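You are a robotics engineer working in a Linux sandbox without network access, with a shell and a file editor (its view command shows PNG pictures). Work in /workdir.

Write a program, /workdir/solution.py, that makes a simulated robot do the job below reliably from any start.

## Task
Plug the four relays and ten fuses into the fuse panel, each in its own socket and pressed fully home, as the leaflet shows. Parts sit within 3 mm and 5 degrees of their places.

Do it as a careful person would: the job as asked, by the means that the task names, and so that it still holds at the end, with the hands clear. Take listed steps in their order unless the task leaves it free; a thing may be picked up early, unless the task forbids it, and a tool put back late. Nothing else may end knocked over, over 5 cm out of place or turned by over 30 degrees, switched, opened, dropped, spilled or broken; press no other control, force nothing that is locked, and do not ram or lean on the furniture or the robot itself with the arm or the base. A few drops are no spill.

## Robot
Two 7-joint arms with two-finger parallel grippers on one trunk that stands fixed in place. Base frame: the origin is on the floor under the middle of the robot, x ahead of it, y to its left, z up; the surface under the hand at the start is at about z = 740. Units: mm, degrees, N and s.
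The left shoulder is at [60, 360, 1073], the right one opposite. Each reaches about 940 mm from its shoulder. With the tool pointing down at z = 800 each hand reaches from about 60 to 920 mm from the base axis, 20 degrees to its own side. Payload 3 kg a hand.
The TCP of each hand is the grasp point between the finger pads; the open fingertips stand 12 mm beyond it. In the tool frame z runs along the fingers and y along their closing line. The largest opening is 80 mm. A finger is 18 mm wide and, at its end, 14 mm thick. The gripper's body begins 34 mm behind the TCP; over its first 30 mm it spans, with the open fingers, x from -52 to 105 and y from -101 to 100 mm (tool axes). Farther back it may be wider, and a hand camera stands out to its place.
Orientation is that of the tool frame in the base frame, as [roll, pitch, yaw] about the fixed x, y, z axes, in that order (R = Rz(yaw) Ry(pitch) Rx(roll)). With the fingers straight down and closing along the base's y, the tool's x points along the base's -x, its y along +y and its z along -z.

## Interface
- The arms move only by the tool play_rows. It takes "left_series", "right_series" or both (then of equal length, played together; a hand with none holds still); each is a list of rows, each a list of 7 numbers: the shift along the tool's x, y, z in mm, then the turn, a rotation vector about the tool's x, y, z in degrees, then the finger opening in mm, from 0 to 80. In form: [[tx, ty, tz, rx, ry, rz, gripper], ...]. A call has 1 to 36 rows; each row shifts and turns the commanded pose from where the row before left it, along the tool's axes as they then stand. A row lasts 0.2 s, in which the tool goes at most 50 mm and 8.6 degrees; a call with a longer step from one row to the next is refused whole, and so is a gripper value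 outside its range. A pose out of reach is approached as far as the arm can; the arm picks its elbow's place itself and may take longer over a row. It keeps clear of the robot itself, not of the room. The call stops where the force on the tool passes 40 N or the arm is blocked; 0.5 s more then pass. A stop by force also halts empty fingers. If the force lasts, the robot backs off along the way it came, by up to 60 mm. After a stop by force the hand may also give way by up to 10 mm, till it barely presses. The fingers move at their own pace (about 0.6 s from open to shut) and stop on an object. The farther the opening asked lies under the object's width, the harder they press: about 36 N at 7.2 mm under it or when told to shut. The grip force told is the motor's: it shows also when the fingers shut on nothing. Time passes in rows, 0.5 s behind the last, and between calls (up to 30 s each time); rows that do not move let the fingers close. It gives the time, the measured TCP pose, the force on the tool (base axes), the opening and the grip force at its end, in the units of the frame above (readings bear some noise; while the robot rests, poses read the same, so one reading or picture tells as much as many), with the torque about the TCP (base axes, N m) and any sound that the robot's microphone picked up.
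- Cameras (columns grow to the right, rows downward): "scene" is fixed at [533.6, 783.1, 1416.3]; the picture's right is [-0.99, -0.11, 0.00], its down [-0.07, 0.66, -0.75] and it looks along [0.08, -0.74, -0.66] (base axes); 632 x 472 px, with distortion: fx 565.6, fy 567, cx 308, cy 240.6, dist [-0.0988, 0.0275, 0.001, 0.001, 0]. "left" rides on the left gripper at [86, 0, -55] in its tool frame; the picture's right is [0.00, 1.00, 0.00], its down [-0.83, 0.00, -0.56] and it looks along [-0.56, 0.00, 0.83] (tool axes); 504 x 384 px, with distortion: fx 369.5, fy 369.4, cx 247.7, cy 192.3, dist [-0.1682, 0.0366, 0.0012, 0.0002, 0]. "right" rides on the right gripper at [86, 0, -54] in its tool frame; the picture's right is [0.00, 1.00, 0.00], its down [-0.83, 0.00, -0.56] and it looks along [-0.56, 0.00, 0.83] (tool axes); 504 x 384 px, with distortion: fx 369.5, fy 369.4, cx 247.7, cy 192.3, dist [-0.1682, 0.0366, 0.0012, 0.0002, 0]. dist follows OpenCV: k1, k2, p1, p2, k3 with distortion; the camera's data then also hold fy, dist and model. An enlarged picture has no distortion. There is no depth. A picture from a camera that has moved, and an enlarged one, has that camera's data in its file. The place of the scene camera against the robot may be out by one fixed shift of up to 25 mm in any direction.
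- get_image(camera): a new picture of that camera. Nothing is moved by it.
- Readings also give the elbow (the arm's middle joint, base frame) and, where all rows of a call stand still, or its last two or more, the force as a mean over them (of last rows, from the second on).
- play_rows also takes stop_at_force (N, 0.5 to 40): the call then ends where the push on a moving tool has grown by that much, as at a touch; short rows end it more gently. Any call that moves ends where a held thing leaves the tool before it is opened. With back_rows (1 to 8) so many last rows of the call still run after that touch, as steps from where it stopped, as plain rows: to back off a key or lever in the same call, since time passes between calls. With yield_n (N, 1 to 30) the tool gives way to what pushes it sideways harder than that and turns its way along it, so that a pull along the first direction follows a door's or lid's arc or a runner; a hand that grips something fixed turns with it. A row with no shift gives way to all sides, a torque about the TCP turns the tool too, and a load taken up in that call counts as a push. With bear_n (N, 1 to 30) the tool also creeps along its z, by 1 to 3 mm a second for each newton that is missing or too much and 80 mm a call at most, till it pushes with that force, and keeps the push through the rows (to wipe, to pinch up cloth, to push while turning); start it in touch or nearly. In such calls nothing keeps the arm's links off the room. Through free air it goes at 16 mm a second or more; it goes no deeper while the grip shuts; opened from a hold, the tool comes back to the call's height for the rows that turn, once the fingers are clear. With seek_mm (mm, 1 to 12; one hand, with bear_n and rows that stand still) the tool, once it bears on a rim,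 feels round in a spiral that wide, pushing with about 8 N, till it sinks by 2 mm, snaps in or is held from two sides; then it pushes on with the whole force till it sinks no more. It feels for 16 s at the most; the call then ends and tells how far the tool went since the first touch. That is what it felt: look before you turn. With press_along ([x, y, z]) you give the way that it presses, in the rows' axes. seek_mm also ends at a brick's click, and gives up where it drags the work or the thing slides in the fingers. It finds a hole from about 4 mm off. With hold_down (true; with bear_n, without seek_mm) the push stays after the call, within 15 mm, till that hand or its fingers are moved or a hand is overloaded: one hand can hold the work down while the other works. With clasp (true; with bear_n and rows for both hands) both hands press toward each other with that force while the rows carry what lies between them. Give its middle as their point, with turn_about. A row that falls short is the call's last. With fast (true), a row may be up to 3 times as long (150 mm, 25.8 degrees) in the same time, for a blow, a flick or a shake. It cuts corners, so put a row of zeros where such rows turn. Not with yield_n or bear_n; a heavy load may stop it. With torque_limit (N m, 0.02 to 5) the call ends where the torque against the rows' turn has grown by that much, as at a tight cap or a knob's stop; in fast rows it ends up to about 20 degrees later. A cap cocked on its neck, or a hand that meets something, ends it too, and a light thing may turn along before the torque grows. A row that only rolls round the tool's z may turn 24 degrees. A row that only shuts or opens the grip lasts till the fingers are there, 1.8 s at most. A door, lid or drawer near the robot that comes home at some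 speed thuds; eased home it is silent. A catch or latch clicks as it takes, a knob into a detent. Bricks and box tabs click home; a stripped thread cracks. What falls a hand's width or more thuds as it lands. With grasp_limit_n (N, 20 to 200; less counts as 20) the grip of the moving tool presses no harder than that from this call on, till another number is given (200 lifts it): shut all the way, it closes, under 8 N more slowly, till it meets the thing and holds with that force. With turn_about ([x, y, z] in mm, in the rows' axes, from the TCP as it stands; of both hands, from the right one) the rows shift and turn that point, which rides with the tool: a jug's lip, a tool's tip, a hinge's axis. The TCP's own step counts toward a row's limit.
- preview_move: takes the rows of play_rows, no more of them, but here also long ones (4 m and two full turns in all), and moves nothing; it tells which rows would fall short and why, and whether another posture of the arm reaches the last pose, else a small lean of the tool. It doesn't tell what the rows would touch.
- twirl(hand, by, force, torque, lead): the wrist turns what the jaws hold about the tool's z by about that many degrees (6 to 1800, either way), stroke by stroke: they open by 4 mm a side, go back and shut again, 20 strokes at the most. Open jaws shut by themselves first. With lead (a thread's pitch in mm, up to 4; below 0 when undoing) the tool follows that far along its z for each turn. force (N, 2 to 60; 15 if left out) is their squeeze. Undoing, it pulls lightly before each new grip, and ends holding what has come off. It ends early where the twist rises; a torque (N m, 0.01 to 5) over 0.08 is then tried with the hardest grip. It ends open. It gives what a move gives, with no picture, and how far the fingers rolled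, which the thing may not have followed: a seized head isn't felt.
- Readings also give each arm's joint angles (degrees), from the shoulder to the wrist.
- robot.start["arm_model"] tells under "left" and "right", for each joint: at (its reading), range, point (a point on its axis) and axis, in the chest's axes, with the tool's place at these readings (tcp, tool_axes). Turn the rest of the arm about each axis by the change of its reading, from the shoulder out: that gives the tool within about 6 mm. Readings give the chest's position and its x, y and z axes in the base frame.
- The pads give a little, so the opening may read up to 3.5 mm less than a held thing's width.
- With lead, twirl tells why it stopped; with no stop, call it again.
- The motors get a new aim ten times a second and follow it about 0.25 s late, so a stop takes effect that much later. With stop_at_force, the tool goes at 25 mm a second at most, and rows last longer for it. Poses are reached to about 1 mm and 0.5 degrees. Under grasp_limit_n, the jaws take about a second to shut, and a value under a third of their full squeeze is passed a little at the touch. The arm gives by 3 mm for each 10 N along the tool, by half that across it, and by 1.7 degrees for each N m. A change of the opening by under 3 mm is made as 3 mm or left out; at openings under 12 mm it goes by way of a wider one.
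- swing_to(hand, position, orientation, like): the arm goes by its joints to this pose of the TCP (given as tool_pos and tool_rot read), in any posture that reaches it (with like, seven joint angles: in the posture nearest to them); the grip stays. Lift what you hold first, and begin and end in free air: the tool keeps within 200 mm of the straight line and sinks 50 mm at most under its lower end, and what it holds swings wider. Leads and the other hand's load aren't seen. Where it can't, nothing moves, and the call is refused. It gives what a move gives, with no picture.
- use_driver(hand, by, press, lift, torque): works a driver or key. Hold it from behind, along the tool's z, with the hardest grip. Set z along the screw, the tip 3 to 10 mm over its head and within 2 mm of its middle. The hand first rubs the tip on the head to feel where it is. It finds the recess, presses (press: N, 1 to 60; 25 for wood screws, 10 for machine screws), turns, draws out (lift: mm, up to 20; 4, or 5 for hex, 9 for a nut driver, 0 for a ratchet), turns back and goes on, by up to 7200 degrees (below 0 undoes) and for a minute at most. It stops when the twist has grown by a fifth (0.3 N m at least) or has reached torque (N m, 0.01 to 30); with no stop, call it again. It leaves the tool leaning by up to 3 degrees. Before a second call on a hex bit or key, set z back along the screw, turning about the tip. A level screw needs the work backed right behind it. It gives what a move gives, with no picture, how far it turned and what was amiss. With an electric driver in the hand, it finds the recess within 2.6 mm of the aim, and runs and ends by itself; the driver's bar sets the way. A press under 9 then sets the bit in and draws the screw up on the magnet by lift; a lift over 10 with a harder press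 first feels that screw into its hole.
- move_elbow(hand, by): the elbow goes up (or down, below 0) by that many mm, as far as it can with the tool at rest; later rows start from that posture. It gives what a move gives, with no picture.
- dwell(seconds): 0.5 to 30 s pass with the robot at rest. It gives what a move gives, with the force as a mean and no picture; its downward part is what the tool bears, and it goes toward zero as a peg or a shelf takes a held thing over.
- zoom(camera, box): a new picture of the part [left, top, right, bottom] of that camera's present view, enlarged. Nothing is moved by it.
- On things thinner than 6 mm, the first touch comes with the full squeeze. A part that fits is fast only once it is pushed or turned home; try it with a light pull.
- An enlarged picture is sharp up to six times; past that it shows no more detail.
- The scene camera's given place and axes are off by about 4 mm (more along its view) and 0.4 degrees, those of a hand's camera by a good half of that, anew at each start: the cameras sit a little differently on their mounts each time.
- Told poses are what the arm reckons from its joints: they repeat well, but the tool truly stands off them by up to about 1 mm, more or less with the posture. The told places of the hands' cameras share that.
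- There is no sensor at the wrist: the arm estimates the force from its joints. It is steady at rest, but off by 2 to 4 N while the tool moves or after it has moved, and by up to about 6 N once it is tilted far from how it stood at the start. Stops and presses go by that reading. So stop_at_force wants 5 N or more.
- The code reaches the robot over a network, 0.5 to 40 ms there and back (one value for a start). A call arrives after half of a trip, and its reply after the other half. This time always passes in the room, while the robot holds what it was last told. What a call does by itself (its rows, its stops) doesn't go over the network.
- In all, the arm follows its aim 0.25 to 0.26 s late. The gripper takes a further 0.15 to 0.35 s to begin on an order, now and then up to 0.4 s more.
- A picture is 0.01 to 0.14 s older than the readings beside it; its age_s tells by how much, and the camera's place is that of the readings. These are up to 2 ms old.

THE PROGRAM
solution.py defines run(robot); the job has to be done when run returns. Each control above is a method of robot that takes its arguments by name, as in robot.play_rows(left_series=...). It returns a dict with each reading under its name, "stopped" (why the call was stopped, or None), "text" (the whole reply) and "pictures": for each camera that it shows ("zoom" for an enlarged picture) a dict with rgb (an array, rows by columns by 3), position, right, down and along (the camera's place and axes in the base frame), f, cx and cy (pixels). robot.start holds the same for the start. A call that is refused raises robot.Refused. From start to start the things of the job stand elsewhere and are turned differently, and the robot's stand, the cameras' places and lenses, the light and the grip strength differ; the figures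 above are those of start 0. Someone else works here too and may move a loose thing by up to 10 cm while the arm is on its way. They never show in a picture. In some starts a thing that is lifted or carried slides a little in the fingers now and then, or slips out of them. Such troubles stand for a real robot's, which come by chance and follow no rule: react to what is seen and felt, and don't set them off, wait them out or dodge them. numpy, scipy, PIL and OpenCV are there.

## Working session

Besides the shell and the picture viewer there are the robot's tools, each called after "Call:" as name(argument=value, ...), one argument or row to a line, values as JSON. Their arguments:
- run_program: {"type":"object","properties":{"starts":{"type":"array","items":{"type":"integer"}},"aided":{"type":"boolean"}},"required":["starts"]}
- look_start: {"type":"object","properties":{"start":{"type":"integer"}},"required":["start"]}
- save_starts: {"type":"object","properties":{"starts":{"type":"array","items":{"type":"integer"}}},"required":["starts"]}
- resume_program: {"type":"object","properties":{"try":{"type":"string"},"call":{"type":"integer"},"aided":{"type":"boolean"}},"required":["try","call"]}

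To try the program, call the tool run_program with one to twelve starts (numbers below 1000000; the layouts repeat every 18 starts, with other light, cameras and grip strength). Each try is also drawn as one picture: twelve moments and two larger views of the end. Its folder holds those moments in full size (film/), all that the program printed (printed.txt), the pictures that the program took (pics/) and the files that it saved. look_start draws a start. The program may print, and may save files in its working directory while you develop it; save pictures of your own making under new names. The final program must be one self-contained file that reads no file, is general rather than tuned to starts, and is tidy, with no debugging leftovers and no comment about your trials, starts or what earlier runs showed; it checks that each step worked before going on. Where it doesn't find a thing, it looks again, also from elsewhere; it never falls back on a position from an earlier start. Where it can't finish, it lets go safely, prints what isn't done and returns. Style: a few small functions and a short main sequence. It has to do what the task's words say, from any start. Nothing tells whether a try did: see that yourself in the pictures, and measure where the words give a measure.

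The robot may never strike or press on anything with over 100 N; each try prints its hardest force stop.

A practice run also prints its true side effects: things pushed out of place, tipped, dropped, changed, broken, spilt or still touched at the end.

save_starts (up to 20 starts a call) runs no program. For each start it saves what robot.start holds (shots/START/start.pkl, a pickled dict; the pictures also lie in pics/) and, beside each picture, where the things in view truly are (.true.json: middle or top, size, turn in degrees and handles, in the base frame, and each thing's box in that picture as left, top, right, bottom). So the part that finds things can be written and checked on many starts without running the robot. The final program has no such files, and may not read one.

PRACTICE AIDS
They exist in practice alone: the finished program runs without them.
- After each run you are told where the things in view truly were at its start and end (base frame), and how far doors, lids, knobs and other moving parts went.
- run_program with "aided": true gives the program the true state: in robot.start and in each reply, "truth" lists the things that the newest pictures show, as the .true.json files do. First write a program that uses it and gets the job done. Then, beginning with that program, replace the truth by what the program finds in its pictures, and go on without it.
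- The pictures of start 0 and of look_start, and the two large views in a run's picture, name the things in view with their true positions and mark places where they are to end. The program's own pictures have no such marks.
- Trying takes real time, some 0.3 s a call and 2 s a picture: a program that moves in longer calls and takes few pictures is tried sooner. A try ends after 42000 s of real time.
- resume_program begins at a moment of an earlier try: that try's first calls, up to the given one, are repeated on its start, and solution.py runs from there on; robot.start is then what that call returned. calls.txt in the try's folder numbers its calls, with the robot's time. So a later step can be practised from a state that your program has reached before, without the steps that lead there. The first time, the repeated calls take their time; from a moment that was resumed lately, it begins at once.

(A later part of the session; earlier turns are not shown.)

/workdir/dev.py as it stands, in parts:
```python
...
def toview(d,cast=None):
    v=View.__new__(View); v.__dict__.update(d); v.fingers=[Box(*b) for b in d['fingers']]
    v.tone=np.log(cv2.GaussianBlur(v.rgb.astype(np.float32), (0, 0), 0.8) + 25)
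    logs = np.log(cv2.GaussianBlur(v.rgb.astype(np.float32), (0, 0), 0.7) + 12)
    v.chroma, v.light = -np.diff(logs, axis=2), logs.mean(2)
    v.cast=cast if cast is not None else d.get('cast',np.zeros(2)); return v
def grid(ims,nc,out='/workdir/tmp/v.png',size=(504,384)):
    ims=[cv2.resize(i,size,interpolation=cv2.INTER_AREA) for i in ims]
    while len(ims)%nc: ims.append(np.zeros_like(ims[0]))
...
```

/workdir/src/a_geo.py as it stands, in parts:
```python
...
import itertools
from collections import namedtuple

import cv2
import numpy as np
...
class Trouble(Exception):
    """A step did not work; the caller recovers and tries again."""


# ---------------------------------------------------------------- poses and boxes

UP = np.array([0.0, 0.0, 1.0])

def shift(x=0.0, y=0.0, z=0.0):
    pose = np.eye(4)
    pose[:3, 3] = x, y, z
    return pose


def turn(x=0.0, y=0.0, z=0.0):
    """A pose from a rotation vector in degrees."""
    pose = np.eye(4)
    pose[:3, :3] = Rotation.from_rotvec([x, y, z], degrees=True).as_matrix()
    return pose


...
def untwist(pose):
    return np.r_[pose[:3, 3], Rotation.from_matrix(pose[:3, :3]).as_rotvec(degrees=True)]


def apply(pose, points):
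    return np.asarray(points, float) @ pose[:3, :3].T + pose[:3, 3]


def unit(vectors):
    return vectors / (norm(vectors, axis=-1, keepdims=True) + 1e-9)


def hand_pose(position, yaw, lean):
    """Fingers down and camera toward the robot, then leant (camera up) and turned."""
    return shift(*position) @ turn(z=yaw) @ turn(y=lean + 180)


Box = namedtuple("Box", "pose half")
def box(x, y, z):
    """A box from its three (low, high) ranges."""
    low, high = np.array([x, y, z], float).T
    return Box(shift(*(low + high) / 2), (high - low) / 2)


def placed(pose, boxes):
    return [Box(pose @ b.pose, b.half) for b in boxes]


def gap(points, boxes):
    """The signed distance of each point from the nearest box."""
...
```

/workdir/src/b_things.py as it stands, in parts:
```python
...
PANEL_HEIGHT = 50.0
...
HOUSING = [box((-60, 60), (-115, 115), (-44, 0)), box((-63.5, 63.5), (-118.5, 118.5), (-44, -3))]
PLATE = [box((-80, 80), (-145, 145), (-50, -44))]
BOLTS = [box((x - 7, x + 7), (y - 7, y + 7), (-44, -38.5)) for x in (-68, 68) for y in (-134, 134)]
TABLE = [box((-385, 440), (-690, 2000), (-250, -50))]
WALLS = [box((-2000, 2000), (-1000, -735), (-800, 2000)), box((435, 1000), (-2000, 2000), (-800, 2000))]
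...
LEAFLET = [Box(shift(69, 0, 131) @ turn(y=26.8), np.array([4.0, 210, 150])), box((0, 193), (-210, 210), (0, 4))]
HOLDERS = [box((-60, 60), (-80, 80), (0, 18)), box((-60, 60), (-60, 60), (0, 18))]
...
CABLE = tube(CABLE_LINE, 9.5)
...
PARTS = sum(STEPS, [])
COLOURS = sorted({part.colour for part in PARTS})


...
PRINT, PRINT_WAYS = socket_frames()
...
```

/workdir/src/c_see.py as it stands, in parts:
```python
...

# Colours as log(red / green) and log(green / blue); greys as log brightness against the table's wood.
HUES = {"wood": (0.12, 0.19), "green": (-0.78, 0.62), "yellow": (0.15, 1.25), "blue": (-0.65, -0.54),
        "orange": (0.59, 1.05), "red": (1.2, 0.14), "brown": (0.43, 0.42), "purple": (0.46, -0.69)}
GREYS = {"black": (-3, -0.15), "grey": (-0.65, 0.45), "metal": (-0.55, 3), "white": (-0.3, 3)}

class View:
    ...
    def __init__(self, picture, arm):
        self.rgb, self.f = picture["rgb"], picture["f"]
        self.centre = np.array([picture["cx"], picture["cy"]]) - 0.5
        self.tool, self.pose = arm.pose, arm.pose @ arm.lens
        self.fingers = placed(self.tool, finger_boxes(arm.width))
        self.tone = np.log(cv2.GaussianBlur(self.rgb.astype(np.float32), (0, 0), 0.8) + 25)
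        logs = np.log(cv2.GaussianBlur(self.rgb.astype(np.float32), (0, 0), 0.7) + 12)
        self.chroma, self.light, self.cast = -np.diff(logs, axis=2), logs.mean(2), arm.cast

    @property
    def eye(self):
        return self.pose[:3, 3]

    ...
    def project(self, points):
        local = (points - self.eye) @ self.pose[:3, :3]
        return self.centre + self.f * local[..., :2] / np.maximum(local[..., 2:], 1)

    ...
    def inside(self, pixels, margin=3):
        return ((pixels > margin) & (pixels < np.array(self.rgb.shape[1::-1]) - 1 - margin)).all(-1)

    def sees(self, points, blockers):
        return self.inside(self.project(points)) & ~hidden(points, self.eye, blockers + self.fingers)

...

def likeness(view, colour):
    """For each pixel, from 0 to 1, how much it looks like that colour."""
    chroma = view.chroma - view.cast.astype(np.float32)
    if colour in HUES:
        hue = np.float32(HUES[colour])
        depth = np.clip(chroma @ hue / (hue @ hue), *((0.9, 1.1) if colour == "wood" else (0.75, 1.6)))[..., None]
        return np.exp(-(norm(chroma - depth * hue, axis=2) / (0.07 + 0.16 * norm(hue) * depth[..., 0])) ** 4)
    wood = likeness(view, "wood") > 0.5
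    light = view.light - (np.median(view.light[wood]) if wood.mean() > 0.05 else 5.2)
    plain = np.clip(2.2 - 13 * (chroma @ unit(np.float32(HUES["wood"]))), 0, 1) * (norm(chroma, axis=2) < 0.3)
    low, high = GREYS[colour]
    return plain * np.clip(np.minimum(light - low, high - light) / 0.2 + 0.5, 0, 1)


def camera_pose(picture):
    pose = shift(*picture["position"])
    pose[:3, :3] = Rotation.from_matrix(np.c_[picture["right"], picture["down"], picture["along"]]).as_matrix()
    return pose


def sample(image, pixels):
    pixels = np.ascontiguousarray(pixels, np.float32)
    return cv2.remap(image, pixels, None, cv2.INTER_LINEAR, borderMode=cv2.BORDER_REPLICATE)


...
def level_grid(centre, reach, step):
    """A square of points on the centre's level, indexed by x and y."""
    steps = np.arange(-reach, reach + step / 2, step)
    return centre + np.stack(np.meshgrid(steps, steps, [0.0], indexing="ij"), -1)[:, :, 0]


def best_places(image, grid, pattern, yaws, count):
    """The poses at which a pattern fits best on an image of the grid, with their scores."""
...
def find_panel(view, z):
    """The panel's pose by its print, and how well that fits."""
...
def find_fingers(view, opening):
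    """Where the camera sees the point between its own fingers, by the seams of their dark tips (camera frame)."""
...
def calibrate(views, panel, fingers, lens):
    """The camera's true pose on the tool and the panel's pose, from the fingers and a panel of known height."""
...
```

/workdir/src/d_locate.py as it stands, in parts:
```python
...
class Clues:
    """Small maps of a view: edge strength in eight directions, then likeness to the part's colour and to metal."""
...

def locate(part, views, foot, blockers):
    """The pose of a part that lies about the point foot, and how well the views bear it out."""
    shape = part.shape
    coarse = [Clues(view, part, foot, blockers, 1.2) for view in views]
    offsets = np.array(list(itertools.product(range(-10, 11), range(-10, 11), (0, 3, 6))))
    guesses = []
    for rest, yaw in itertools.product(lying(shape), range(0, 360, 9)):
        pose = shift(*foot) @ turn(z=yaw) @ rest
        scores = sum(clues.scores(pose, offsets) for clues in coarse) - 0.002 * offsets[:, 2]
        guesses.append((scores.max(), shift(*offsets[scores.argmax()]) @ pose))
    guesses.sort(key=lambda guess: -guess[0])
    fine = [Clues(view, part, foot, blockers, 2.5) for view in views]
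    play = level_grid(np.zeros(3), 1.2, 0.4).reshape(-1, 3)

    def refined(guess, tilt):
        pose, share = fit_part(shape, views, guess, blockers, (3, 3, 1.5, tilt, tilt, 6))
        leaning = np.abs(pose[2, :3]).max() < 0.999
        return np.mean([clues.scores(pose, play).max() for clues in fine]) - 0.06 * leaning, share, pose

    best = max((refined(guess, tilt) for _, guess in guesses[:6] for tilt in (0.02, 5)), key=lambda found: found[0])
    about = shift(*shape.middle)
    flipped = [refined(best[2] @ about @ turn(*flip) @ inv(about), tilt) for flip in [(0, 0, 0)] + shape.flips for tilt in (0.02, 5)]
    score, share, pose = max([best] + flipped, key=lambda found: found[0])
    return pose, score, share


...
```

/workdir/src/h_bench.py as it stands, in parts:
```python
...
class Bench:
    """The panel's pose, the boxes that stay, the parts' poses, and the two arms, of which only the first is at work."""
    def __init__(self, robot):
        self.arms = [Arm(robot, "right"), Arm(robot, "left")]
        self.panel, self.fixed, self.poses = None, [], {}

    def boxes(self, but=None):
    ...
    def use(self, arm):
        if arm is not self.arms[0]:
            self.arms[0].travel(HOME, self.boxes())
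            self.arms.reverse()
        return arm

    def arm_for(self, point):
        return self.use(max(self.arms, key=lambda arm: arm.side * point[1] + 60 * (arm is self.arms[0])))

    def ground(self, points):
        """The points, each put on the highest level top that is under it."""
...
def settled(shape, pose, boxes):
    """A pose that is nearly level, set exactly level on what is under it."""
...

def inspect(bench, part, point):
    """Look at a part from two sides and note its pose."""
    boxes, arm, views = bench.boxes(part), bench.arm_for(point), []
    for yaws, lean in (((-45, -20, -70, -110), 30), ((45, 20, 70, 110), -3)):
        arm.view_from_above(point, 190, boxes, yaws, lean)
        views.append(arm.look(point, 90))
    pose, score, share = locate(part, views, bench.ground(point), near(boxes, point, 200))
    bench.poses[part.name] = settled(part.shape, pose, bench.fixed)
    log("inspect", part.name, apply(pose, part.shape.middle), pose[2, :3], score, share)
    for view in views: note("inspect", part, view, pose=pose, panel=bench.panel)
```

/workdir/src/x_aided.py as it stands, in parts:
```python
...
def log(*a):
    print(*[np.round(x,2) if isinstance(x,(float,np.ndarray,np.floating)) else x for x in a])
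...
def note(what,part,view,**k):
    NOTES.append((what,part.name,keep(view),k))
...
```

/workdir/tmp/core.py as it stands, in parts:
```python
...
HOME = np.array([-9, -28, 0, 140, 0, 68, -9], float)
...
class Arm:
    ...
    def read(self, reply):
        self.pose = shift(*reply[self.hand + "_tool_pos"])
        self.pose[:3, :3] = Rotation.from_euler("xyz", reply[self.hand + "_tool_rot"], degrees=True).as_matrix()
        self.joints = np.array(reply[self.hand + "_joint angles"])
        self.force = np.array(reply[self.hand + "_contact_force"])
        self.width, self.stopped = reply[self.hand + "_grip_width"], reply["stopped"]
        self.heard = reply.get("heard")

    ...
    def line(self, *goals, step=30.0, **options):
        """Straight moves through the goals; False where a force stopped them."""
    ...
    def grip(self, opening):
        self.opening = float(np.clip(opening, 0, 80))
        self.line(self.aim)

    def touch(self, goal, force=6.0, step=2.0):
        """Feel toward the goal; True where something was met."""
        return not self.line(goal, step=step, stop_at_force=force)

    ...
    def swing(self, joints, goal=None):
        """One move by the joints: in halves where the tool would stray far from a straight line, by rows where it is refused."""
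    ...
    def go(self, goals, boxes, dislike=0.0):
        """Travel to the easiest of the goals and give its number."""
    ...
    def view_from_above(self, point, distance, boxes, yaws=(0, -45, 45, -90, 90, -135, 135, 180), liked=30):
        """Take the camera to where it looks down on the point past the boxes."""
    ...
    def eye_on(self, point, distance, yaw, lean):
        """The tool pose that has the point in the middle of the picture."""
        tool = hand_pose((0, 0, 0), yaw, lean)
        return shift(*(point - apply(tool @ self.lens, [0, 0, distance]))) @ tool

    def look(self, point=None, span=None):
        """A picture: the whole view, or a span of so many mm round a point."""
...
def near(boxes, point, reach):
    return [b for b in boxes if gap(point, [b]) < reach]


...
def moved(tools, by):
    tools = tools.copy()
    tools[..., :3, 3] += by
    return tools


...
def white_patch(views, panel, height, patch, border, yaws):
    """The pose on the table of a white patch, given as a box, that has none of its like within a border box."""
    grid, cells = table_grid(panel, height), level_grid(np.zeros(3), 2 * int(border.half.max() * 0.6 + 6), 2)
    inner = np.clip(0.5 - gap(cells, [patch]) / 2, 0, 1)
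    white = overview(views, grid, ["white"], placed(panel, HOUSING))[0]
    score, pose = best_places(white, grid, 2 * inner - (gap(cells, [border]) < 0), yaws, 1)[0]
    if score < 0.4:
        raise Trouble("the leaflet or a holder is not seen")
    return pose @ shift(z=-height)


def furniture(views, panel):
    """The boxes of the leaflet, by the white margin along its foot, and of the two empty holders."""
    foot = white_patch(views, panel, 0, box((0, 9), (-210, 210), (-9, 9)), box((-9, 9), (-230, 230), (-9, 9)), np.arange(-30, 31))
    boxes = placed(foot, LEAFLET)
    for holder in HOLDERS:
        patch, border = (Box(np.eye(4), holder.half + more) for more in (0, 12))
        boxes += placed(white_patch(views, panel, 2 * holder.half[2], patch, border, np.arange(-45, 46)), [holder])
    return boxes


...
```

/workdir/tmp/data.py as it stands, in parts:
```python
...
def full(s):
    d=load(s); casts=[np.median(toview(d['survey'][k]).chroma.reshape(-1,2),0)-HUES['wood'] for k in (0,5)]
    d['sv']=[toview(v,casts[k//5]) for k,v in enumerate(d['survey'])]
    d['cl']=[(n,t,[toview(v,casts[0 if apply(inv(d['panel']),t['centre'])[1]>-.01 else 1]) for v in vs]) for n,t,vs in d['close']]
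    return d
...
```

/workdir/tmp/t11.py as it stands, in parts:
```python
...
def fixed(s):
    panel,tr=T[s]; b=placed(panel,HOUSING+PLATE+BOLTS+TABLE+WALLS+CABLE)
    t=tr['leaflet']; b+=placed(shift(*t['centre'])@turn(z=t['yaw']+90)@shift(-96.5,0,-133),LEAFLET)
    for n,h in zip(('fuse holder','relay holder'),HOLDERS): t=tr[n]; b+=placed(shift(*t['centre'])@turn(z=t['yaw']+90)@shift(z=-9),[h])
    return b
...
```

```bash
cd /workdir; export OMP_NUM_THREADS=1 OPENBLAS_NUM_THREADS=1; python - <<'E'
s=open('src/c_see.py').read()
s=s.replace('''# Colours as log(red / green) and log(green / blue); greys as log brightness against the table's wood.''','''# Hues as log(red / green) and log(green / blue); greys as ranges of log brightness against the table's wood.''')
s=s.replace('''"white": (-0.3, 3)}''','''"white": (-0.3, 3), "plain": (-3, 0.45)}''')
s=s.replace('''        self.chroma, self.light, self.cast = -np.diff(logs, axis=2), logs.mean(2), arm.cast
''','''        self.chroma, light = -np.diff(logs, axis=2) - np.float32(arm.cast), logs.mean(2)
        wood = likeness(self, "wood") > 0.5
        self.light = light - (np.median(light[wood]) if wood.mean() > 0.05 else 5.2)
''')
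a=s.index('def likeness('); b=s.index('def camera_pose(')
s=s[:a]+'''def likeness(view, colour):
    """For each pixel, from 0 to 1, how much it looks like that colour; "blank" is where there is no print."""
    if colour == "blank":
        lines = cv2.morphologyEx(view.light, cv2.MORPH_TOPHAT, np.ones((7, 7)))
        return np.clip(1.5 - cv2.dilate(lines, np.ones((5, 5))) / 0.15, 0, 1)
    if colour in HUES:
        hue = np.float32(HUES[colour])
        depth = np.clip(view.chroma @ hue / (hue @ hue), *((0.9, 1.1) if colour == "wood" else (0.75, 1.6)))[..., None]
        return np.exp(-(norm(view.chroma - depth * hue, axis=2) / (0.07 + 0.16 * norm(hue) * depth[..., 0])) ** 4)
    plain = np.clip(2.2 - 13 * (view.chroma @ unit(np.float32(HUES["wood"]))), 0, 1) * (norm(view.chroma, axis=2) < 0.3)
    low, high = GREYS[colour]
    return plain * np.clip(np.minimum(view.light - low, high - view.light) / 0.2 + 0.5, 0, 1)


'''+s[b:]
open('src/c_see.py','w').write(s)

s=open('src/b_things.py').read()
s=s.replace("COLOURS = sorted({part.colour for part in PARTS})\n","")
open('src/b_things.py','w').write(s)

s=open('src/d_locate.py').read()
s=s.replace('''    coarse = [Clues(view, part, foot, blockers, 1.2) for view in views]
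    offsets = np.array(list(itertools.product(range(-10, 11), range(-10, 11), (0, 3, 6))))
''','''    step = shape.radius / 16
    coarse = [Clues(view, part, foot, blockers, 1.1 / step) for view in views]
    offsets = np.array(list(itertools.product(step * np.arange(-13, 14), step * np.arange(-13, 14), (-6, -3, 0, 3, 6))))
    offsets = offsets[foot[2] + offsets[:, 2] > floor - 1]
''').replace("def locate(part, views, foot, blockers):","def locate(part, views, foot, floor, blockers):").replace("- 0.002 * offsets[:, 2]","- 0.002 * np.abs(offsets[:, 2])")
open('src/d_locate.py','w').write(s)

s=open('src/h_bench.py').read()
s=s[:s.index('\n\ndef inspect(')]+'\n'
open('src/h_bench.py','w').write(s.rstrip('\n')+'\n')

s=open('dev.py').read()
s=s.replace('''    v.chroma, v.light = -np.diff(logs, axis=2), logs.mean(2)
    v.cast=cast if cast is not None else d.get('cast',np.zeros(2)); return v''','''    cast=cast if cast is not None else d.get('cast',np.zeros(2))
    v.chroma, light = -np.diff(logs, axis=2)-np.float32(cast), logs.mean(2)
    wood=likeness(v,'wood')>.5; v.light=light-(np.median(light[wood]) if wood.mean()>.05 else 5.2); return v''')
open('dev.py','w').write(s)
E
cat > src/i_find.py <<'E'


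# ---------------------------------------------------------------- finding things

# Where the left camera looks (panel x and y, distance, yaw, lean); the right one looks at the mirror image.
WIDE_SIGHTS = [(-170, 130, 380, 0, 18), (-170, 370, 380, 0, 18), (100, 370, 380, 0, 18), (110, 130, 380, 0, 12),
               (90, 20, 300, -170, 30)]
NEAR_SIGHTS = [(-90, 70, 270, 0, 6), (0, 170, 270, -90, 12), (95, 80, 270, -150, 18), (0, 50, 270, -30, 30),
               (-220, 250, 380, -60, 6), (170, 280, 380, -60, 6), (0, 480, 380, 0, 30)]


def sightings(bench, sights):
    """The first arm's views of its side of the table."""
    arm, views = bench.arms[0], []
    for x, y, distance, yaw, lean in sights:
        with suppress(Trouble):
            point = apply(bench.panel, [x, arm.side * y, -PANEL_HEIGHT])
            arm.view_from_above(point, distance, bench.boxes(), arm.side * (yaw + np.array([0, -20, 20])), lean)
            views.append(arm.look())
    return views


def two_views(bench, point, distance, span):
    """A view of a point from above and one from aslant."""
    arm, views = bench.arm_for(point), []
    for yaws, lean in (((-45, -20, -70, -110, -160), 30), ((45, 20, 70, 110, 160), -3)):
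        arm.view_from_above(point, distance, bench.boxes(), yaws, lean)
        views.append(arm.look(point, span))
    return views


def table_grid(panel, height):
    return level_grid(apply(panel, [0, 0, height - PANEL_HEIGHT]), 570, 2)[115:-115]


def overview(views, grid, colours, blockers):
    """For each colour, how much the grid's points look like it in the views that see them; and how many views do."""
    total, count = np.zeros((len(colours), *grid.shape[:2])), np.zeros(grid.shape[:2])
    for view in views:
        pixels = view.project(grid)
        seen = view.inside(pixels)
        seen[seen] = view.sees(grid[seen], blockers)
        total += seen * np.array([sample(likeness(view, colour), pixels) for colour in colours])
        count += seen
    return total / np.maximum(count, 1), count


def white_patch(views, grid, patch, border, turn_limit, blockers):
    """The pose on a grid of a white patch, given as a box, that has no other white within a border box."""
    cells = level_grid(np.zeros(3), 2 * int(border.half.max() * 0.65), 2)
    pattern = 2 * np.clip(0.5 - gap(cells, [patch]) / 2, 0, 1) - (gap(cells, [border]) < 0)
    white = overview(views, grid, ["white"], blockers)[0][0]
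    score, pose = best_places(white, grid, pattern, np.arange(-turn_limit, turn_limit + 1), 1)[0]
    if score < 0.4:
        raise Trouble("the leaflet or a holder is not seen")
    return pose


def furniture(views, panel):
    """The boxes of the leaflet, found by the white margin along its foot, and of the two empty holders."""
    margin, border = box((0, 9), (-210, 210), (-9, 9)), box((-9, 9), (-230, 230), (-9, 9))
    boxes = placed(white_patch(views, table_grid(panel, 0), margin, border, 30, placed(panel, HOUSING)) @ shift(-2), LEAFLET)
    for holder in HOLDERS:
        patch, border = (Box(np.eye(4), holder.half + more) for more in (0, 12))
        top = white_patch(views, table_grid(panel, 18), patch, border, 45, [Box(b.pose, b.half + 8) for b in boxes])
        boxes += placed(top @ shift(z=-18), [holder])
    return boxes


def family(part):
    return part.colour if part.colour in HUES else "plain"


def spots(bench, views):
    """For each colour, the places of the patches that nothing known explains, the largest first."""
    colours, grid = sorted({family(part) for part in PARTS}), bench.ground(table_grid(bench.panel, 0)) + 7 * UP
    known = bench.fixed + [Box(b.pose, b.half + 2.5) for b in bench.boxes()[len(bench.fixed):]]
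    images = overview(views, grid, colours, known)[0]
    images[colours.index("plain")] *= gap(grid - 3 * UP, known) > 3.5
    found = {}
    for colour, image in zip(colours, images):
        patches = cv2.morphologyEx(np.uint8((image > 0.3) & (image == images.max(0))), cv2.MORPH_OPEN, np.ones((2, 2)))
        count, labels = cv2.connectedComponents(cv2.dilate(patches, np.ones((2, 2))))
        weights = sorted((image * patches * (labels == k) for k in range(1, count)), key=np.sum, reverse=True)
        found[colour] = [np.tensordot(w, grid, 2) / w.sum() - 7 * UP for w in weights if w.sum() > 3]
    marks = apply(bench.panel, PRINT + UP)
    covered = marks[overview(views, marks[None], ["blank"], known)[0][0, 0] > 0.3]
    crowds = norm(covered[:, None] - covered, axis=2) < 25
    if crowds.any() and crowds.sum(1).max() > 7:
        found["plain"].insert(0, covered[crowds[crowds.sum(1).argmax()]].mean(0))
    return found


def body_points(shape, pose):
    steps = np.array(list(itertools.product(np.linspace(-0.35, 0.35, 5), repeat=3)))
    return apply(pose, shape.middle + steps * [shape.width, shape.thickness, shape.height])[None]


def tint(part, pose, views, blockers):
    """The share of a part's body that shows its colour in the views; None where they don't see it."""
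    shares, count = overview(views, body_points(part.shape, pose), [family(part)], blockers)
    return shares[0][count > 0].mean() if (count > 0).mean() > 0.3 else None


def inspect(bench, parts, point):
    """Look closely at a place, and note the pose of whichever of these parts lies there."""
    foot, floor = bench.ground(point), bench.panel[2, 3] - PANEL_HEIGHT
    views, blockers = two_views(bench, foot + 6 * UP, 190, 90), near(bench.boxes(), foot, 200)
    (pose, score, share), part = max(((locate(part, views, foot, floor, blockers), part) for part in parts), key=lambda f: f[0][1])
    shade = np.median(sample(views[0].light, views[0].project(body_points(part.shape, pose))))
    if part.colour in GREYS:
        part = min(parts, key=lambda relay: abs(shade - {"black": -0.5, "grey": 0.1}[relay.colour]))
    colour = tint(part, pose, views, blockers) or 0
    log("inspect", [p.name for p in parts], "->", part.name, apply(pose, part.shape.middle), pose[2, :3], score, share, colour, shade, apply(pose, part.shape.middle) - foot)
    for view in views: note("inspect", part, view, pose=pose, panel=bench.panel, foot=foot, parts=[p.name for p in parts], blockers=[tuple(b) for b in blockers])
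    if score > 0.5 and share > 0.55 and colour > 0.4:
        bench.poses[part.name] = settled(part.shape, pose, bench.fixed)


def survey(bench, views):
    """Forget the loose parts that the views show are gone, and seek the missing ones where the views hint at them."""
    for part in bench.loose():
        if (tint(part, bench.poses[part.name], views, bench.boxes(part)) or 1) < 0.2:
            log("gone", part.name)
            del bench.poses[part.name]
    tried = []
    for _ in range(3):
        places = []
        for colour, points in spots(bench, views).items() if bench.missing() else ():
            fresh = [point for point in points if all(norm(point - old) > 8 for c, old in tried if c == colour)]
            places += [(colour, point) for point in fresh[:len(bench.missing(colour))]]
        for colour, point in sorted(places, key=lambda place: -bench.arms[0].side * place[1][1]):
            tried.append((colour, point))
            with suppress(Trouble):
                inspect(bench, bench.missing(colour), point)


def find(bench, part):
    """Seek a part where it was last, then round that place, then all over the table."""
    last = bench.poses.pop(part.name, None)
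    if last is not None:
        point = bench.ground(apply(last, part.shape.middle))
        with suppress(Trouble):
            inspect(bench, [part], point)
            if part.name not in bench.poses:
                survey(bench, two_views(bench, point, 340, 400))
    for sights in (WIDE_SIGHTS, NEAR_SIGHTS):
        if part.name not in bench.poses:
            views = sightings(bench, sights)
            bench.use(bench.arms[1])
            survey(bench, views + sightings(bench, sights))
    if part.name not in bench.poses:
        raise Lost("it is not found")


def first_look(bench):
    """The panel's rough pose, with the room round it and all that the leaflet may take up."""
    arm = bench.arms[0]
    bench.arms[1].swing(HOME)
    for x, y in ((660, 20), (600, -100), (680, 140), (520, 40)):
        arm.go([arm.eye_on(np.array([x, y, 790.0]), 350, 0, lean) for lean in (12, 0)], [], np.array([0, 9]))
        pose, quality = find_panel(arm.look(), 790)
        log("first", untwist(pose), quality)
        if quality > 0.5:
            panel = shift(*pose[:3, 3]) @ turn(z=untwist(pose)[5])
            screen = placed(panel @ shift(140, 0, -PANEL_HEIGHT), [Box(LEAFLET[0].pose, np.array([4.0, 400, 150]))])
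            bench.place(panel, screen)
            return
    raise Trouble("the panel is not found")


def tune(bench):
    """Feel the panel's height with the first arm, and fit its camera's pose and colour cast."""
    arm, boxes = bench.arms[0], bench.boxes()
    arm.go([hand_pose(apply(bench.panel, [-30, arm.side * 30, 32]), 0, 0)], boxes)
    arm.grip(20)
    if not arm.touch(moved(arm.aim, -40 * UP)):
        raise Trouble("the panel is not felt")
    panel = shift(z=arm.pose[2, 3] - 12 - bench.panel[2, 3]) @ bench.panel
    arm.opening, point, views = 80.0, apply(panel, [0, arm.side * 30, 0]), []
    arm.line(moved(arm.pose, 50 * UP))
    for yaw, lean in ((0, 18), (-70, 6), (70, 0)):
        arm.view_from_above(point, 210, boxes, arm.side * yaw * np.array([1, 0.7]), lean)
        views.append(arm.look(point, 170))
    arm.lens, bench.panel = calibrate(views, panel, find_fingers(arm.look(arm.pose[:3, 3], 110), arm.width), arm.lens)
    log("cal", untwist(arm.lens), untwist(bench.panel))
    arm.cast = arm.cast + np.median(sightings(bench, WIDE_SIGHTS[:1])[0].chroma, (0, 1)) - HUES["wood"]


def take_stock(bench):
    """Find the panel, what stands round it, and the parts."""
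    first_look(bench)
    views = []
    for arm in list(bench.arms):
        bench.use(arm)
        tune(bench)
        views += sightings(bench, WIDE_SIGHTS)
    bench.place(bench.panel, furniture(views, bench.panel))
    log("furniture", *[untwist(b.pose)[[0, 1, 5]] for b in bench.fixed[-3:]])
    for view in views: note("survey", PARTS[0], view, panel=bench.panel)
    survey(bench, views)
E
python - <<'E'
s=open('src/a_geo.py').read()
s=s.replace("from collections import namedtuple\n","from collections import namedtuple\nfrom contextlib import suppress\n")
s=s.replace('''    """A step did not work; the caller recovers and tries again."""
''','''    """A step did not work; the caller recovers and tries again."""


class Lost(Trouble):
    """A part is nowhere to be seen."""
''')
open('src/a_geo.py','w').write(s)
s=open('src/h_bench.py').read()
s=s.replace('''        self.panel, self.fixed, self.poses = None, [], {}
''','''        self.panel, self.fixed, self.poses, self.home = None, [], {}, set()

    def place(self, panel, others):
        self.panel, self.fixed = panel, placed(panel, HOUSING + PLATE + BOLTS + CABLE + TABLE + WALLS) + others

    def loose(self):
        return [part for part in PARTS if part.name in self.poses and part.name not in self.home]

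    def missing(self, colour=None):
        return [part for part in PARTS if part.name not in self.poses and colour in (None, family(part))]
''')
open('src/h_bench.py','w').write(s)
E
cat > tmp/t24.py <<'E'
import sys; sys.path.insert(0,'/workdir/tmp')
from data import *
from t11 import T,fixed
from multiprocessing import Pool
def job(s):
    d=full(s); panel=d['panel']; t0=time.time(); tr=T[s][1]
    f=furniture(d['sv'],panel); t1=time.time()
    out=f'{s} '+' '.join(str(untwist(inv(a.pose)@b.pose)[[0,1,5]].round().astype(int)) for a,b in zip(fixed(s)[-3:],f[1:]))
    b=Bench.__new__(Bench); b.poses={}; b.place(panel,f)
    sp=spots(b,d['sv']); out+=f' t {t1-t0:.0f} {time.time()-t1:.0f} '
    for p in PARTS:
        c=[(norm(x[:2]-tr[p.name]['centre'][:2]),i) for i,x in enumerate(sp[family(p)])]
        e=min(c) if c else (999,-1)
        out+=(f'{e[0]:.0f}'+(f'[{p.name} #{e[1]}]' if e[1]>=len(b.missing(family(p))) else '')+' ') if e[0]<30 else f'[MISS {p.name}] '
    return out+str({c:len(v)-len(b.missing(c)) for c,v in sp.items() if len(v)!=len(b.missing(c))})
if __name__=='__main__':
    for o in Pool(2).imap(job,[int(a) for a in sys.argv[1:]] or range(18)): print(o,flush=True)
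E
time python tmp/t24.py
```

```text
0 [ 0 -3  0] [0 1 0] [0 1 0] t 7 4 6[black relay #9] 2 8[grey relay #6] 1 8 6 4 7 6 3 3 6 5 4 {'brown': 4, 'plain': 21}
1 [ 0 -4  0] [ 1 -1  0] [-1 -1  0] t 6 4 13[black relay #10] 4 6[grey relay #7] 8 7 8 3 7 2 5 4 6 2 3 {'brown': 2, 'plain': 21}
2 [1 1 0] [ 1 -1  0] [1 1 0] t 6 4 7[black relay #9] 7 6[grey relay #7] 5 8 6 5 5 3 6 4 5 4 4 {'brown': 1, 'plain': 25}
3 [ 0 -1  0] [0 0 0] [0 0 0] t 6 5 11[black relay #11] 4 5[grey relay #9] 4 8 7 6 5 3 3 3 4 4 4 {'brown': 2, 'plain': 22}
4 [0 3 0] [1 2 0] [-1  0  0] t 6 4 9[black relay #8] 3 5[grey relay #7] 10 3 9 7 8 7 2 5 7 2 2 {'brown': 4, 'plain': 21}
5 [ 2  0 -1] [0 0 0] [2 0 0] t 6 5 8[black relay #10] 8 13[grey relay #7] 7 4 4 6 6 3 4 5 3[brown blade fuse #1] 4 [MISS purple blade fuse] {'brown': 1, 'plain': 22, 'purple': -1}
6 [ 1 -4  0] [-1 -1  0] [1 1 0] t 6 4 4[black relay #10] 11 9[grey relay #7] 9 7 5 [MISS green maxi fuse] 5 3 4 6 5[brown blade fuse #1] 4 4 {'brown': 2, 'plain': 21}
7 [1 1 0] [-1  0 -1] [ 0 -1  0] t 6 4 3[black relay #11] 4 8[grey relay #7] 6 5 6 5 7 6 2 5 4[brown blade fuse #1] 3 4 {'brown': 1, 'plain': 20}
8 [1 0 0] [-1  2  0] [-1  0  0] t 6 5 7[black relay #10] 2 3[grey relay #7] 11 7 7 8 4 2 4 6 3 4 5 {'brown': 4, 'plain': 22}
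9 [-1  2  0] [1 2 0] [-1  0  0] t 6 4 4[black relay #8] 10 2[grey relay #7] 2 7 4 5 8 4 2 2 3[brown blade fuse #1] 5 5 {'brown': 3, 'plain': 22}
10 [ 1 -1  0] [-1  0  0] [1 0 0] t 6 5 6[black relay #10] 6 4[grey relay #6] 2 6 7 5 6 3 4 3 4[brown blade fuse #1] [MISS blue blade fuse] 4 {'blue': -1, 'brown': 1, 'plain': 19}
11 [1 1 0] [-1  1  0] [-1 -1  0] t 6 4 4[black relay #10] 4 13[grey relay #7] 4 8 8 7 7 6 1 3 3 6 0 {'brown': 1, 'plain': 20}
12 [-1  2  0] [1 2 0] [-1  2  0] t 6 4 6[black relay #10] 5 6[grey relay #6] 13 8 9 5 6 3 5 4 2[brown blade fuse #1] 3 4 {'brown': 2, 'plain': 21}
13 [ 1 -1  0] [0 1 0] [ 0 -1  0] t 6 4 5[black relay #9] 9 6[grey relay #8] 9 5 6 5 7 3 3 3 5[brown blade fuse #1] 4 2 {'brown': 2, 'plain': 23}
14 [ 1 -1 -1] [-2  0  0] [0 0 0] t 6 4 2[black relay #9] 12 4[grey relay #8] 6 5 7 7 8 5 3 4 5 4 3 {'brown': 4, 'plain': 18}
15 [ 0 -4  0] [ 0 -1  0] [0 1 0] t 6 4 8[black relay #10] 10 5[grey relay #7] 12 5 5 6 6 4 2 3 3 4 5 {'brown': 2, 'plain': 21}
16 [-1 -6  0] [0 2 0] [-2 -2  0] t 6 4 7[black relay #9] 11 4[grey relay #7] 4 5 8 5 5 4 5 6 3 3 2 {'brown': 1, 'plain': 20}
17 [ 0 -1  1] [1 2 0] [-1  2  0] t 6 4 9[black relay #9] 3 3[grey relay #7] 9 5 4 5 8 2 4 5 2[brown blade fuse #1] 2 6 {'brown': 1, 'plain': 22}
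real	1m45.774s
user	3m21.307s
sys	0m2.201s
```

```bash
cd /workdir && cat build.sh && wc -l src/*.py && cat src/a_geo.py src/b_things.py
```

```text
#!/bin/sh
cd /workdir; cat src/[a-w]_*.py src/x_$1.py > solution.py; python -m pyflakes solution.py 2>/dev/null || python -c "import ast;ast.parse(open('solution.py').read())"
  142 src/a_geo.py
  112 src/b_things.py
  254 src/c_see.py
   93 src/d_locate.py
  192 src/f_arm.py
  169 src/g_plan.py
   55 src/h_bench.py
  201 src/i_find.py
  224 src/j_job.py
   66 src/x_aided.py
   29 src/x_cal.py
   60 src/x_collect.py
   24 src/x_comp.py
   20 src/x_stick.py
 1641 total
import copy
import itertools
from collections import namedtuple
from contextlib import suppress

import cv2
import numpy as np
from numpy.linalg import inv, norm
from scipy.ndimage import gaussian_filter1d
from scipy.optimize import least_squares
from scipy.spatial.transform import Rotation


class Trouble(Exception):
    """A step did not work; the caller recovers and tries again."""


class Lost(Trouble):
    """A part is nowhere to be seen."""


# ---------------------------------------------------------------- poses and boxes

UP = np.array([0.0, 0.0, 1.0])


def shift(x=0.0, y=0.0, z=0.0):
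    pose = np.eye(4)
    pose[:3, 3] = x, y, z
    return pose


def turn(x=0.0, y=0.0, z=0.0):
    """A pose from a rotation vector in degrees."""
    pose = np.eye(4)
    pose[:3, :3] = Rotation.from_rotvec([x, y, z], degrees=True).as_matrix()
    return pose


def twist(six):
    return shift(*six[:3]) @ turn(*six[3:6])


def untwist(pose):
    return np.r_[pose[:3, 3], Rotation.from_matrix(pose[:3, :3]).as_rotvec(degrees=True)]


def apply(pose, points):
    return np.asarray(points, float) @ pose[:3, :3].T + pose[:3, 3]


def unit(vectors):
    return vectors / (norm(vectors, axis=-1, keepdims=True) + 1e-9)


def hand_pose(position, yaw, lean):
    """Fingers down and camera toward the robot, then leant (camera up) and turned."""
    return shift(*position) @ turn(z=yaw) @ turn(y=lean + 180)


Box = namedtuple("Box", "pose half")


def box(x, y, z):
    """A box from its three (low, high) ranges."""
    low, high = np.array([x, y, z], float).T
    return Box(shift(*(low + high) / 2), (high - low) / 2)


def placed(pose, boxes):
    return [Box(pose @ b.pose, b.half) for b in boxes]


def gap(points, boxes):
    """The signed distance of each point from the nearest box."""
    least = np.full(points.shape[:-1], 1e3)
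    for b in boxes:
        out = np.abs((points - b.pose[:3, 3]) @ b.pose[:3, :3]) - b.half
        least = np.minimum(least, norm(np.maximum(out, 0), axis=-1) + np.minimum(out.max(-1), 0))
    return least


def hidden(points, eye, boxes):
    """Which points have a box between them and the eye."""
    found = np.zeros(points.shape[:-1], bool)
    for b in boxes:
        start = (points - b.pose[:3, 3]) @ b.pose[:3, :3]
        way = (eye - points) @ b.pose[:3, :3] + 1e-9
        one, two = (-b.half - start) / way, (b.half - start) / way
        enter, leave = np.minimum(one, two).max(-1), np.maximum(one, two).min(-1)
        found |= (enter < leave) & (leave > 0) & (enter < 1)
    return found


class Chain:
    """The kinematics of one arm, for many postures at once."""

    def __init__(self, start, hand):
        model, chest = start["arm_model"][hand], np.array(start["chest position"])
        self.at, self.axes = np.array(model["at"]), unit(np.array(model["axis"]))
        self.low, self.high = np.array(model["range"]).T
        self.points = np.array(model["point"]) + chest
        self.tool = shift(*(np.array(model["tcp"]) + chest))
        self.tool[:3, :3] = Rotation.from_matrix(np.array(model["tool_axes"]).T).as_matrix()
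        self.crosses = np.cross(np.eye(3), self.axes[:, None])

    def forward(self, joints):
        """The joints' points and axes, and the tool's pose."""
        angles = np.radians(joints - self.at)[..., None, None]
        turns = np.eye(3) + np.sin(angles) * self.crosses + (1 - np.cos(angles)) * (self.crosses @ self.crosses)
        steps = np.tile(np.eye(4), (len(joints), 7, 1, 1))
        steps[..., :3, :3] = turns
        steps[..., :3, 3] = self.points - (turns @ self.points[..., None])[..., 0]
        for k in range(1, 7):
            steps[:, k] = steps[:, k - 1] @ steps[:, k]
        points = (steps[..., :3, :3] @ self.points[..., None])[..., 0] + steps[..., :3, 3]
        return points, (steps[..., :3, :3] @ self.axes[..., None])[..., 0], steps[:, 6] @ self.tool

    def strain(self, joints):
        """Per joint: a cost that rises near its limits, and the slope of that cost."""
        room = np.stack([joints - self.low, self.high - joints])
        near = np.exp(-room / 12)
        off = (joints - [0, 0, 0, 100, 0, 70, 0]) / [150, 120, 90, 200, 120, 400, 600]
        slope = (near[1] - near[0]) / 3 + 2 * off / [150, 120, 90, 200, 120, 400, 600]
        return 4 * near.sum(0) + off ** 2, slope

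    def solve(self, goals, seeds, rounds=45):
        """Postures that put the tool at the goals, and their cost (inf where there is none)."""
        joints = np.array(seeds, float)
        for left in range(rounds, -1, -1):
            points, axes, tools = self.forward(joints)
            askew = Rotation.from_matrix(goals[:, :3, :3] @ tools[:, :3, :3].transpose(0, 2, 1)).as_rotvec()
            error = np.hstack([(goals[:, :3, 3] - tools[:, :3, 3]) / 300, askew])
            if left == 0:
                break
            rates = np.concatenate([np.cross(axes, tools[:, None, :3, 3] - points) / 300, axes], 2)
            back = rates @ inv(rates.transpose(0, 2, 1) @ rates + 1e-3 * np.eye(6))
            ease = -np.clip(10 * self.strain(joints)[1], -0.3, 0.3) * (left > 6)
            step = ease + (back @ (error - (ease[:, None] @ rates)[:, 0])[..., None])[..., 0]
            step /= np.maximum(1, np.abs(step).max(1, keepdims=True) / 0.5)
            joints = np.clip(joints + np.degrees(step), self.low + 3, self.high - 3)
        return joints, np.where(norm(error, axis=1) < 2e-3, self.strain(joints)[0].sum(1), np.inf)


# ---------------------------------------------------------------- the things of the job
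# Panel frame: origin in the middle of its top, x toward the relay row, z up.
# Part frame: origin under the body, x across the pins, z from the pins to the head,
# so that a part which is home has the pose of its socket.

PANEL_HEIGHT = 50.0
PANEL_EDGE = -60.0
HOUSING = [box((-60, 60), (-115, 115), (-44, 0)), box((-63.5, 63.5), (-118.5, 118.5), (-44, -3))]
PLATE = [box((-80, 80), (-145, 145), (-50, -44))]
BOLTS = [box((x - 7, x + 7), (y - 7, y + 7), (-44, -38.5)) for x in (-68, 68) for y in (-134, 134)]
TABLE = [box((-385, 440), (-690, 2000), (-250, -50))]
WALLS = [box((-2000, 2000), (-1000, -735), (-800, 2000)), box((435, 1000), (-2000, 2000), (-800, 2000))]
CABLE_LINE = np.array([(60, 0, -26), (97, -1, -28), (113, -9, -32), (125, -28, -36), (130, -92, -40)], float)
LEAFLET = [Box(shift(69, 0, 131) @ turn(y=26.8), np.array([4.0, 210, 150])), box((0, 193), (-210, 210), (0, 4))]
HOLDERS = [box((-60, 60), (-80, 80), (0, 18)), box((-60, 60), (-60, 60), (0, 18))]


def tube(line, radius):
    pieces = []
    for a, b in zip(line, line[1:]):
        pose = shift(*(a + b) / 2)
        across = unit(np.cross(UP, b - a))
        pose[:3, :3] = np.c_[unit(b - a), across, np.cross(unit(b - a), across)]
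        pieces.append(Box(pose, np.array([norm(b - a) / 2 + 1, radius, radius])))
    return pieces


CABLE = tube(CABLE_LINE, 9.5)


def edge_samples(b, rounding, spacing, trim):
    """Rows of: a point of a box's edge, the normals of its two faces, and its rounding."""
    rows, half = [], b.half - rounding
    for along, one, two in ((0, 1, 2), (1, 2, 0), (2, 0, 1)):
        reach = b.half[along] - trim
        steps = np.linspace(-reach, reach, int(2 * reach / spacing) + 2) if reach > 0.3 else []
        for s1, s2, step in itertools.product((-1, 1), (-1, 1), steps):
            n1, n2 = s1 * np.eye(3)[one], s2 * np.eye(3)[two]
            rows.append(np.r_[b.pose[:3, 3] + (n1 + n2) * half + step * np.eye(3)[along], n1, n2, rounding])
    return np.array(rows)


class Shape:
    """A kind of part: the boxes of its body and pins, and sample points along their edges."""

    def __init__(self, body, pins, rounding, spacing, turns):
        self.body, self.pins, self.turns = body, pins, turns
        self.boxes = body + pins
        self.width, self.thickness = 2 * np.max([b.half for b in body], 0)[:2]
        self.height, self.pin = body[-1].pose[2, 3] + body[-1].half[2], 2 * pins[0].half[2]
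        self.middle = np.array([0, 0, self.height / 2])
        self.radius = norm([self.width, self.thickness, self.height + self.pin]) / 2
        plastic = np.vstack([edge_samples(b, rounding, spacing, rounding + 0.5) for b in body])
        metal = np.vstack([edge_samples(b, 0, spacing * 0.6, 1.3) for b in pins])
        metal = metal[metal[:, 2] < -0.5]
        self.edges, self.rim = np.vstack([plastic, metal]), 2 * (self.width + self.height) / spacing
        self.flips = [(180, 0, 0)] + ([] if len(turns) > 1 else [(0, 0, 90), (0, 0, 180), (0, 0, 270)])
        self.metal = np.arange(len(self.edges)) >= len(plastic)


def pin(x, y, wide, thick, long):
    return box((x - wide / 2, x + wide / 2), (y - thick / 2, y + thick / 2), (-long, 0))


def fuse(width, thickness, height, pitch, blade, spacing):
    w, t, neck = width / 2, thickness / 2, height - 2.3
    body = [box((0.4 - w, w - 0.4), (0.27 - t, t - 0.27), (0, neck)), box((-w, w), (-t, t), (neck, height))]
    return Shape(body, [pin(x, 0, *blade) for x in (-pitch / 2, pitch / 2)], 0.3, spacing, (0, 180))


RELAY = Shape([box((-13.95, 13.95), (-13.95, 13.95), (0, 24.9))],
              [pin(8, 0, 0.8, 6.4, 11), pin(-8, 0, 6.4, 0.8, 11), pin(0, 8.4, 6.4, 0.8, 11), pin(0, -8.4, 6.4, 0.8, 11)],
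              1.15, 2.2, (0,))
MAXI = fuse(28.9, 8.7, 21.45, 16.5, (8.1, 0.8, 12.5), 2.0)
BLADE = fuse(18.9, 5.3, 12.4, 9.3, (5.3, 0.65, 6.8), 1.3)

Part = namedtuple("Part", "name colour shape socket")


def row(kind, shape, colours, x, y, pitch):
    return [Part(f"{colour} {kind}", colour, shape, shift(x, y - k * pitch)) for k, colour in enumerate(colours.split())]


# The leaflet's steps 2, 3 and 4, each from left to right.
STEPS = [row("relay", RELAY, "black green grey yellow", 34, 78, 52),
         row("maxi fuse", MAXI, "blue orange green red", -24, 92, 26),
         row("blade fuse", BLADE, "yellow red green brown blue purple", -24, -18, 16.5)]
PARTS = sum(STEPS, [])


def socket_frames():
    """Points along the white frames printed round the sockets, and the lines' directions."""
    points, ways = [], []
    for part, side in itertools.product(PARTS, (-1, 1)):
        x, y = part.shape.width / 2 + 1.8, part.shape.thickness / 2 + 1.8
        along_x = [(t, side * y, 0) for t in np.linspace(2 - x, x - 2, 9)]
        along_y = [(side * x, t, 0) for t in np.linspace(2 - y, y - 2, int(y / 2) + 2)]
        points += list(apply(part.socket, along_x + along_y))
        ways += [(1, 0, 0)] * len(along_x) + [(0, 1, 0)] * len(along_y)
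    return np.array(points), np.array(ways, float)


PRINT, PRINT_WAYS = socket_frames()


def finger_boxes(opening):
    """The fingers as the hand's camera sees them, in the tool frame."""
    w = opening / 2
    return [box((-x, x), sorted((s * (w + a), s * (w + b))), z) for s in (-1, 1)
            for x, a, b, z in ((9.5, -0.5, 15, (-7, 12.5)), (11.5, 6, 29, (-40, -6)))]
```

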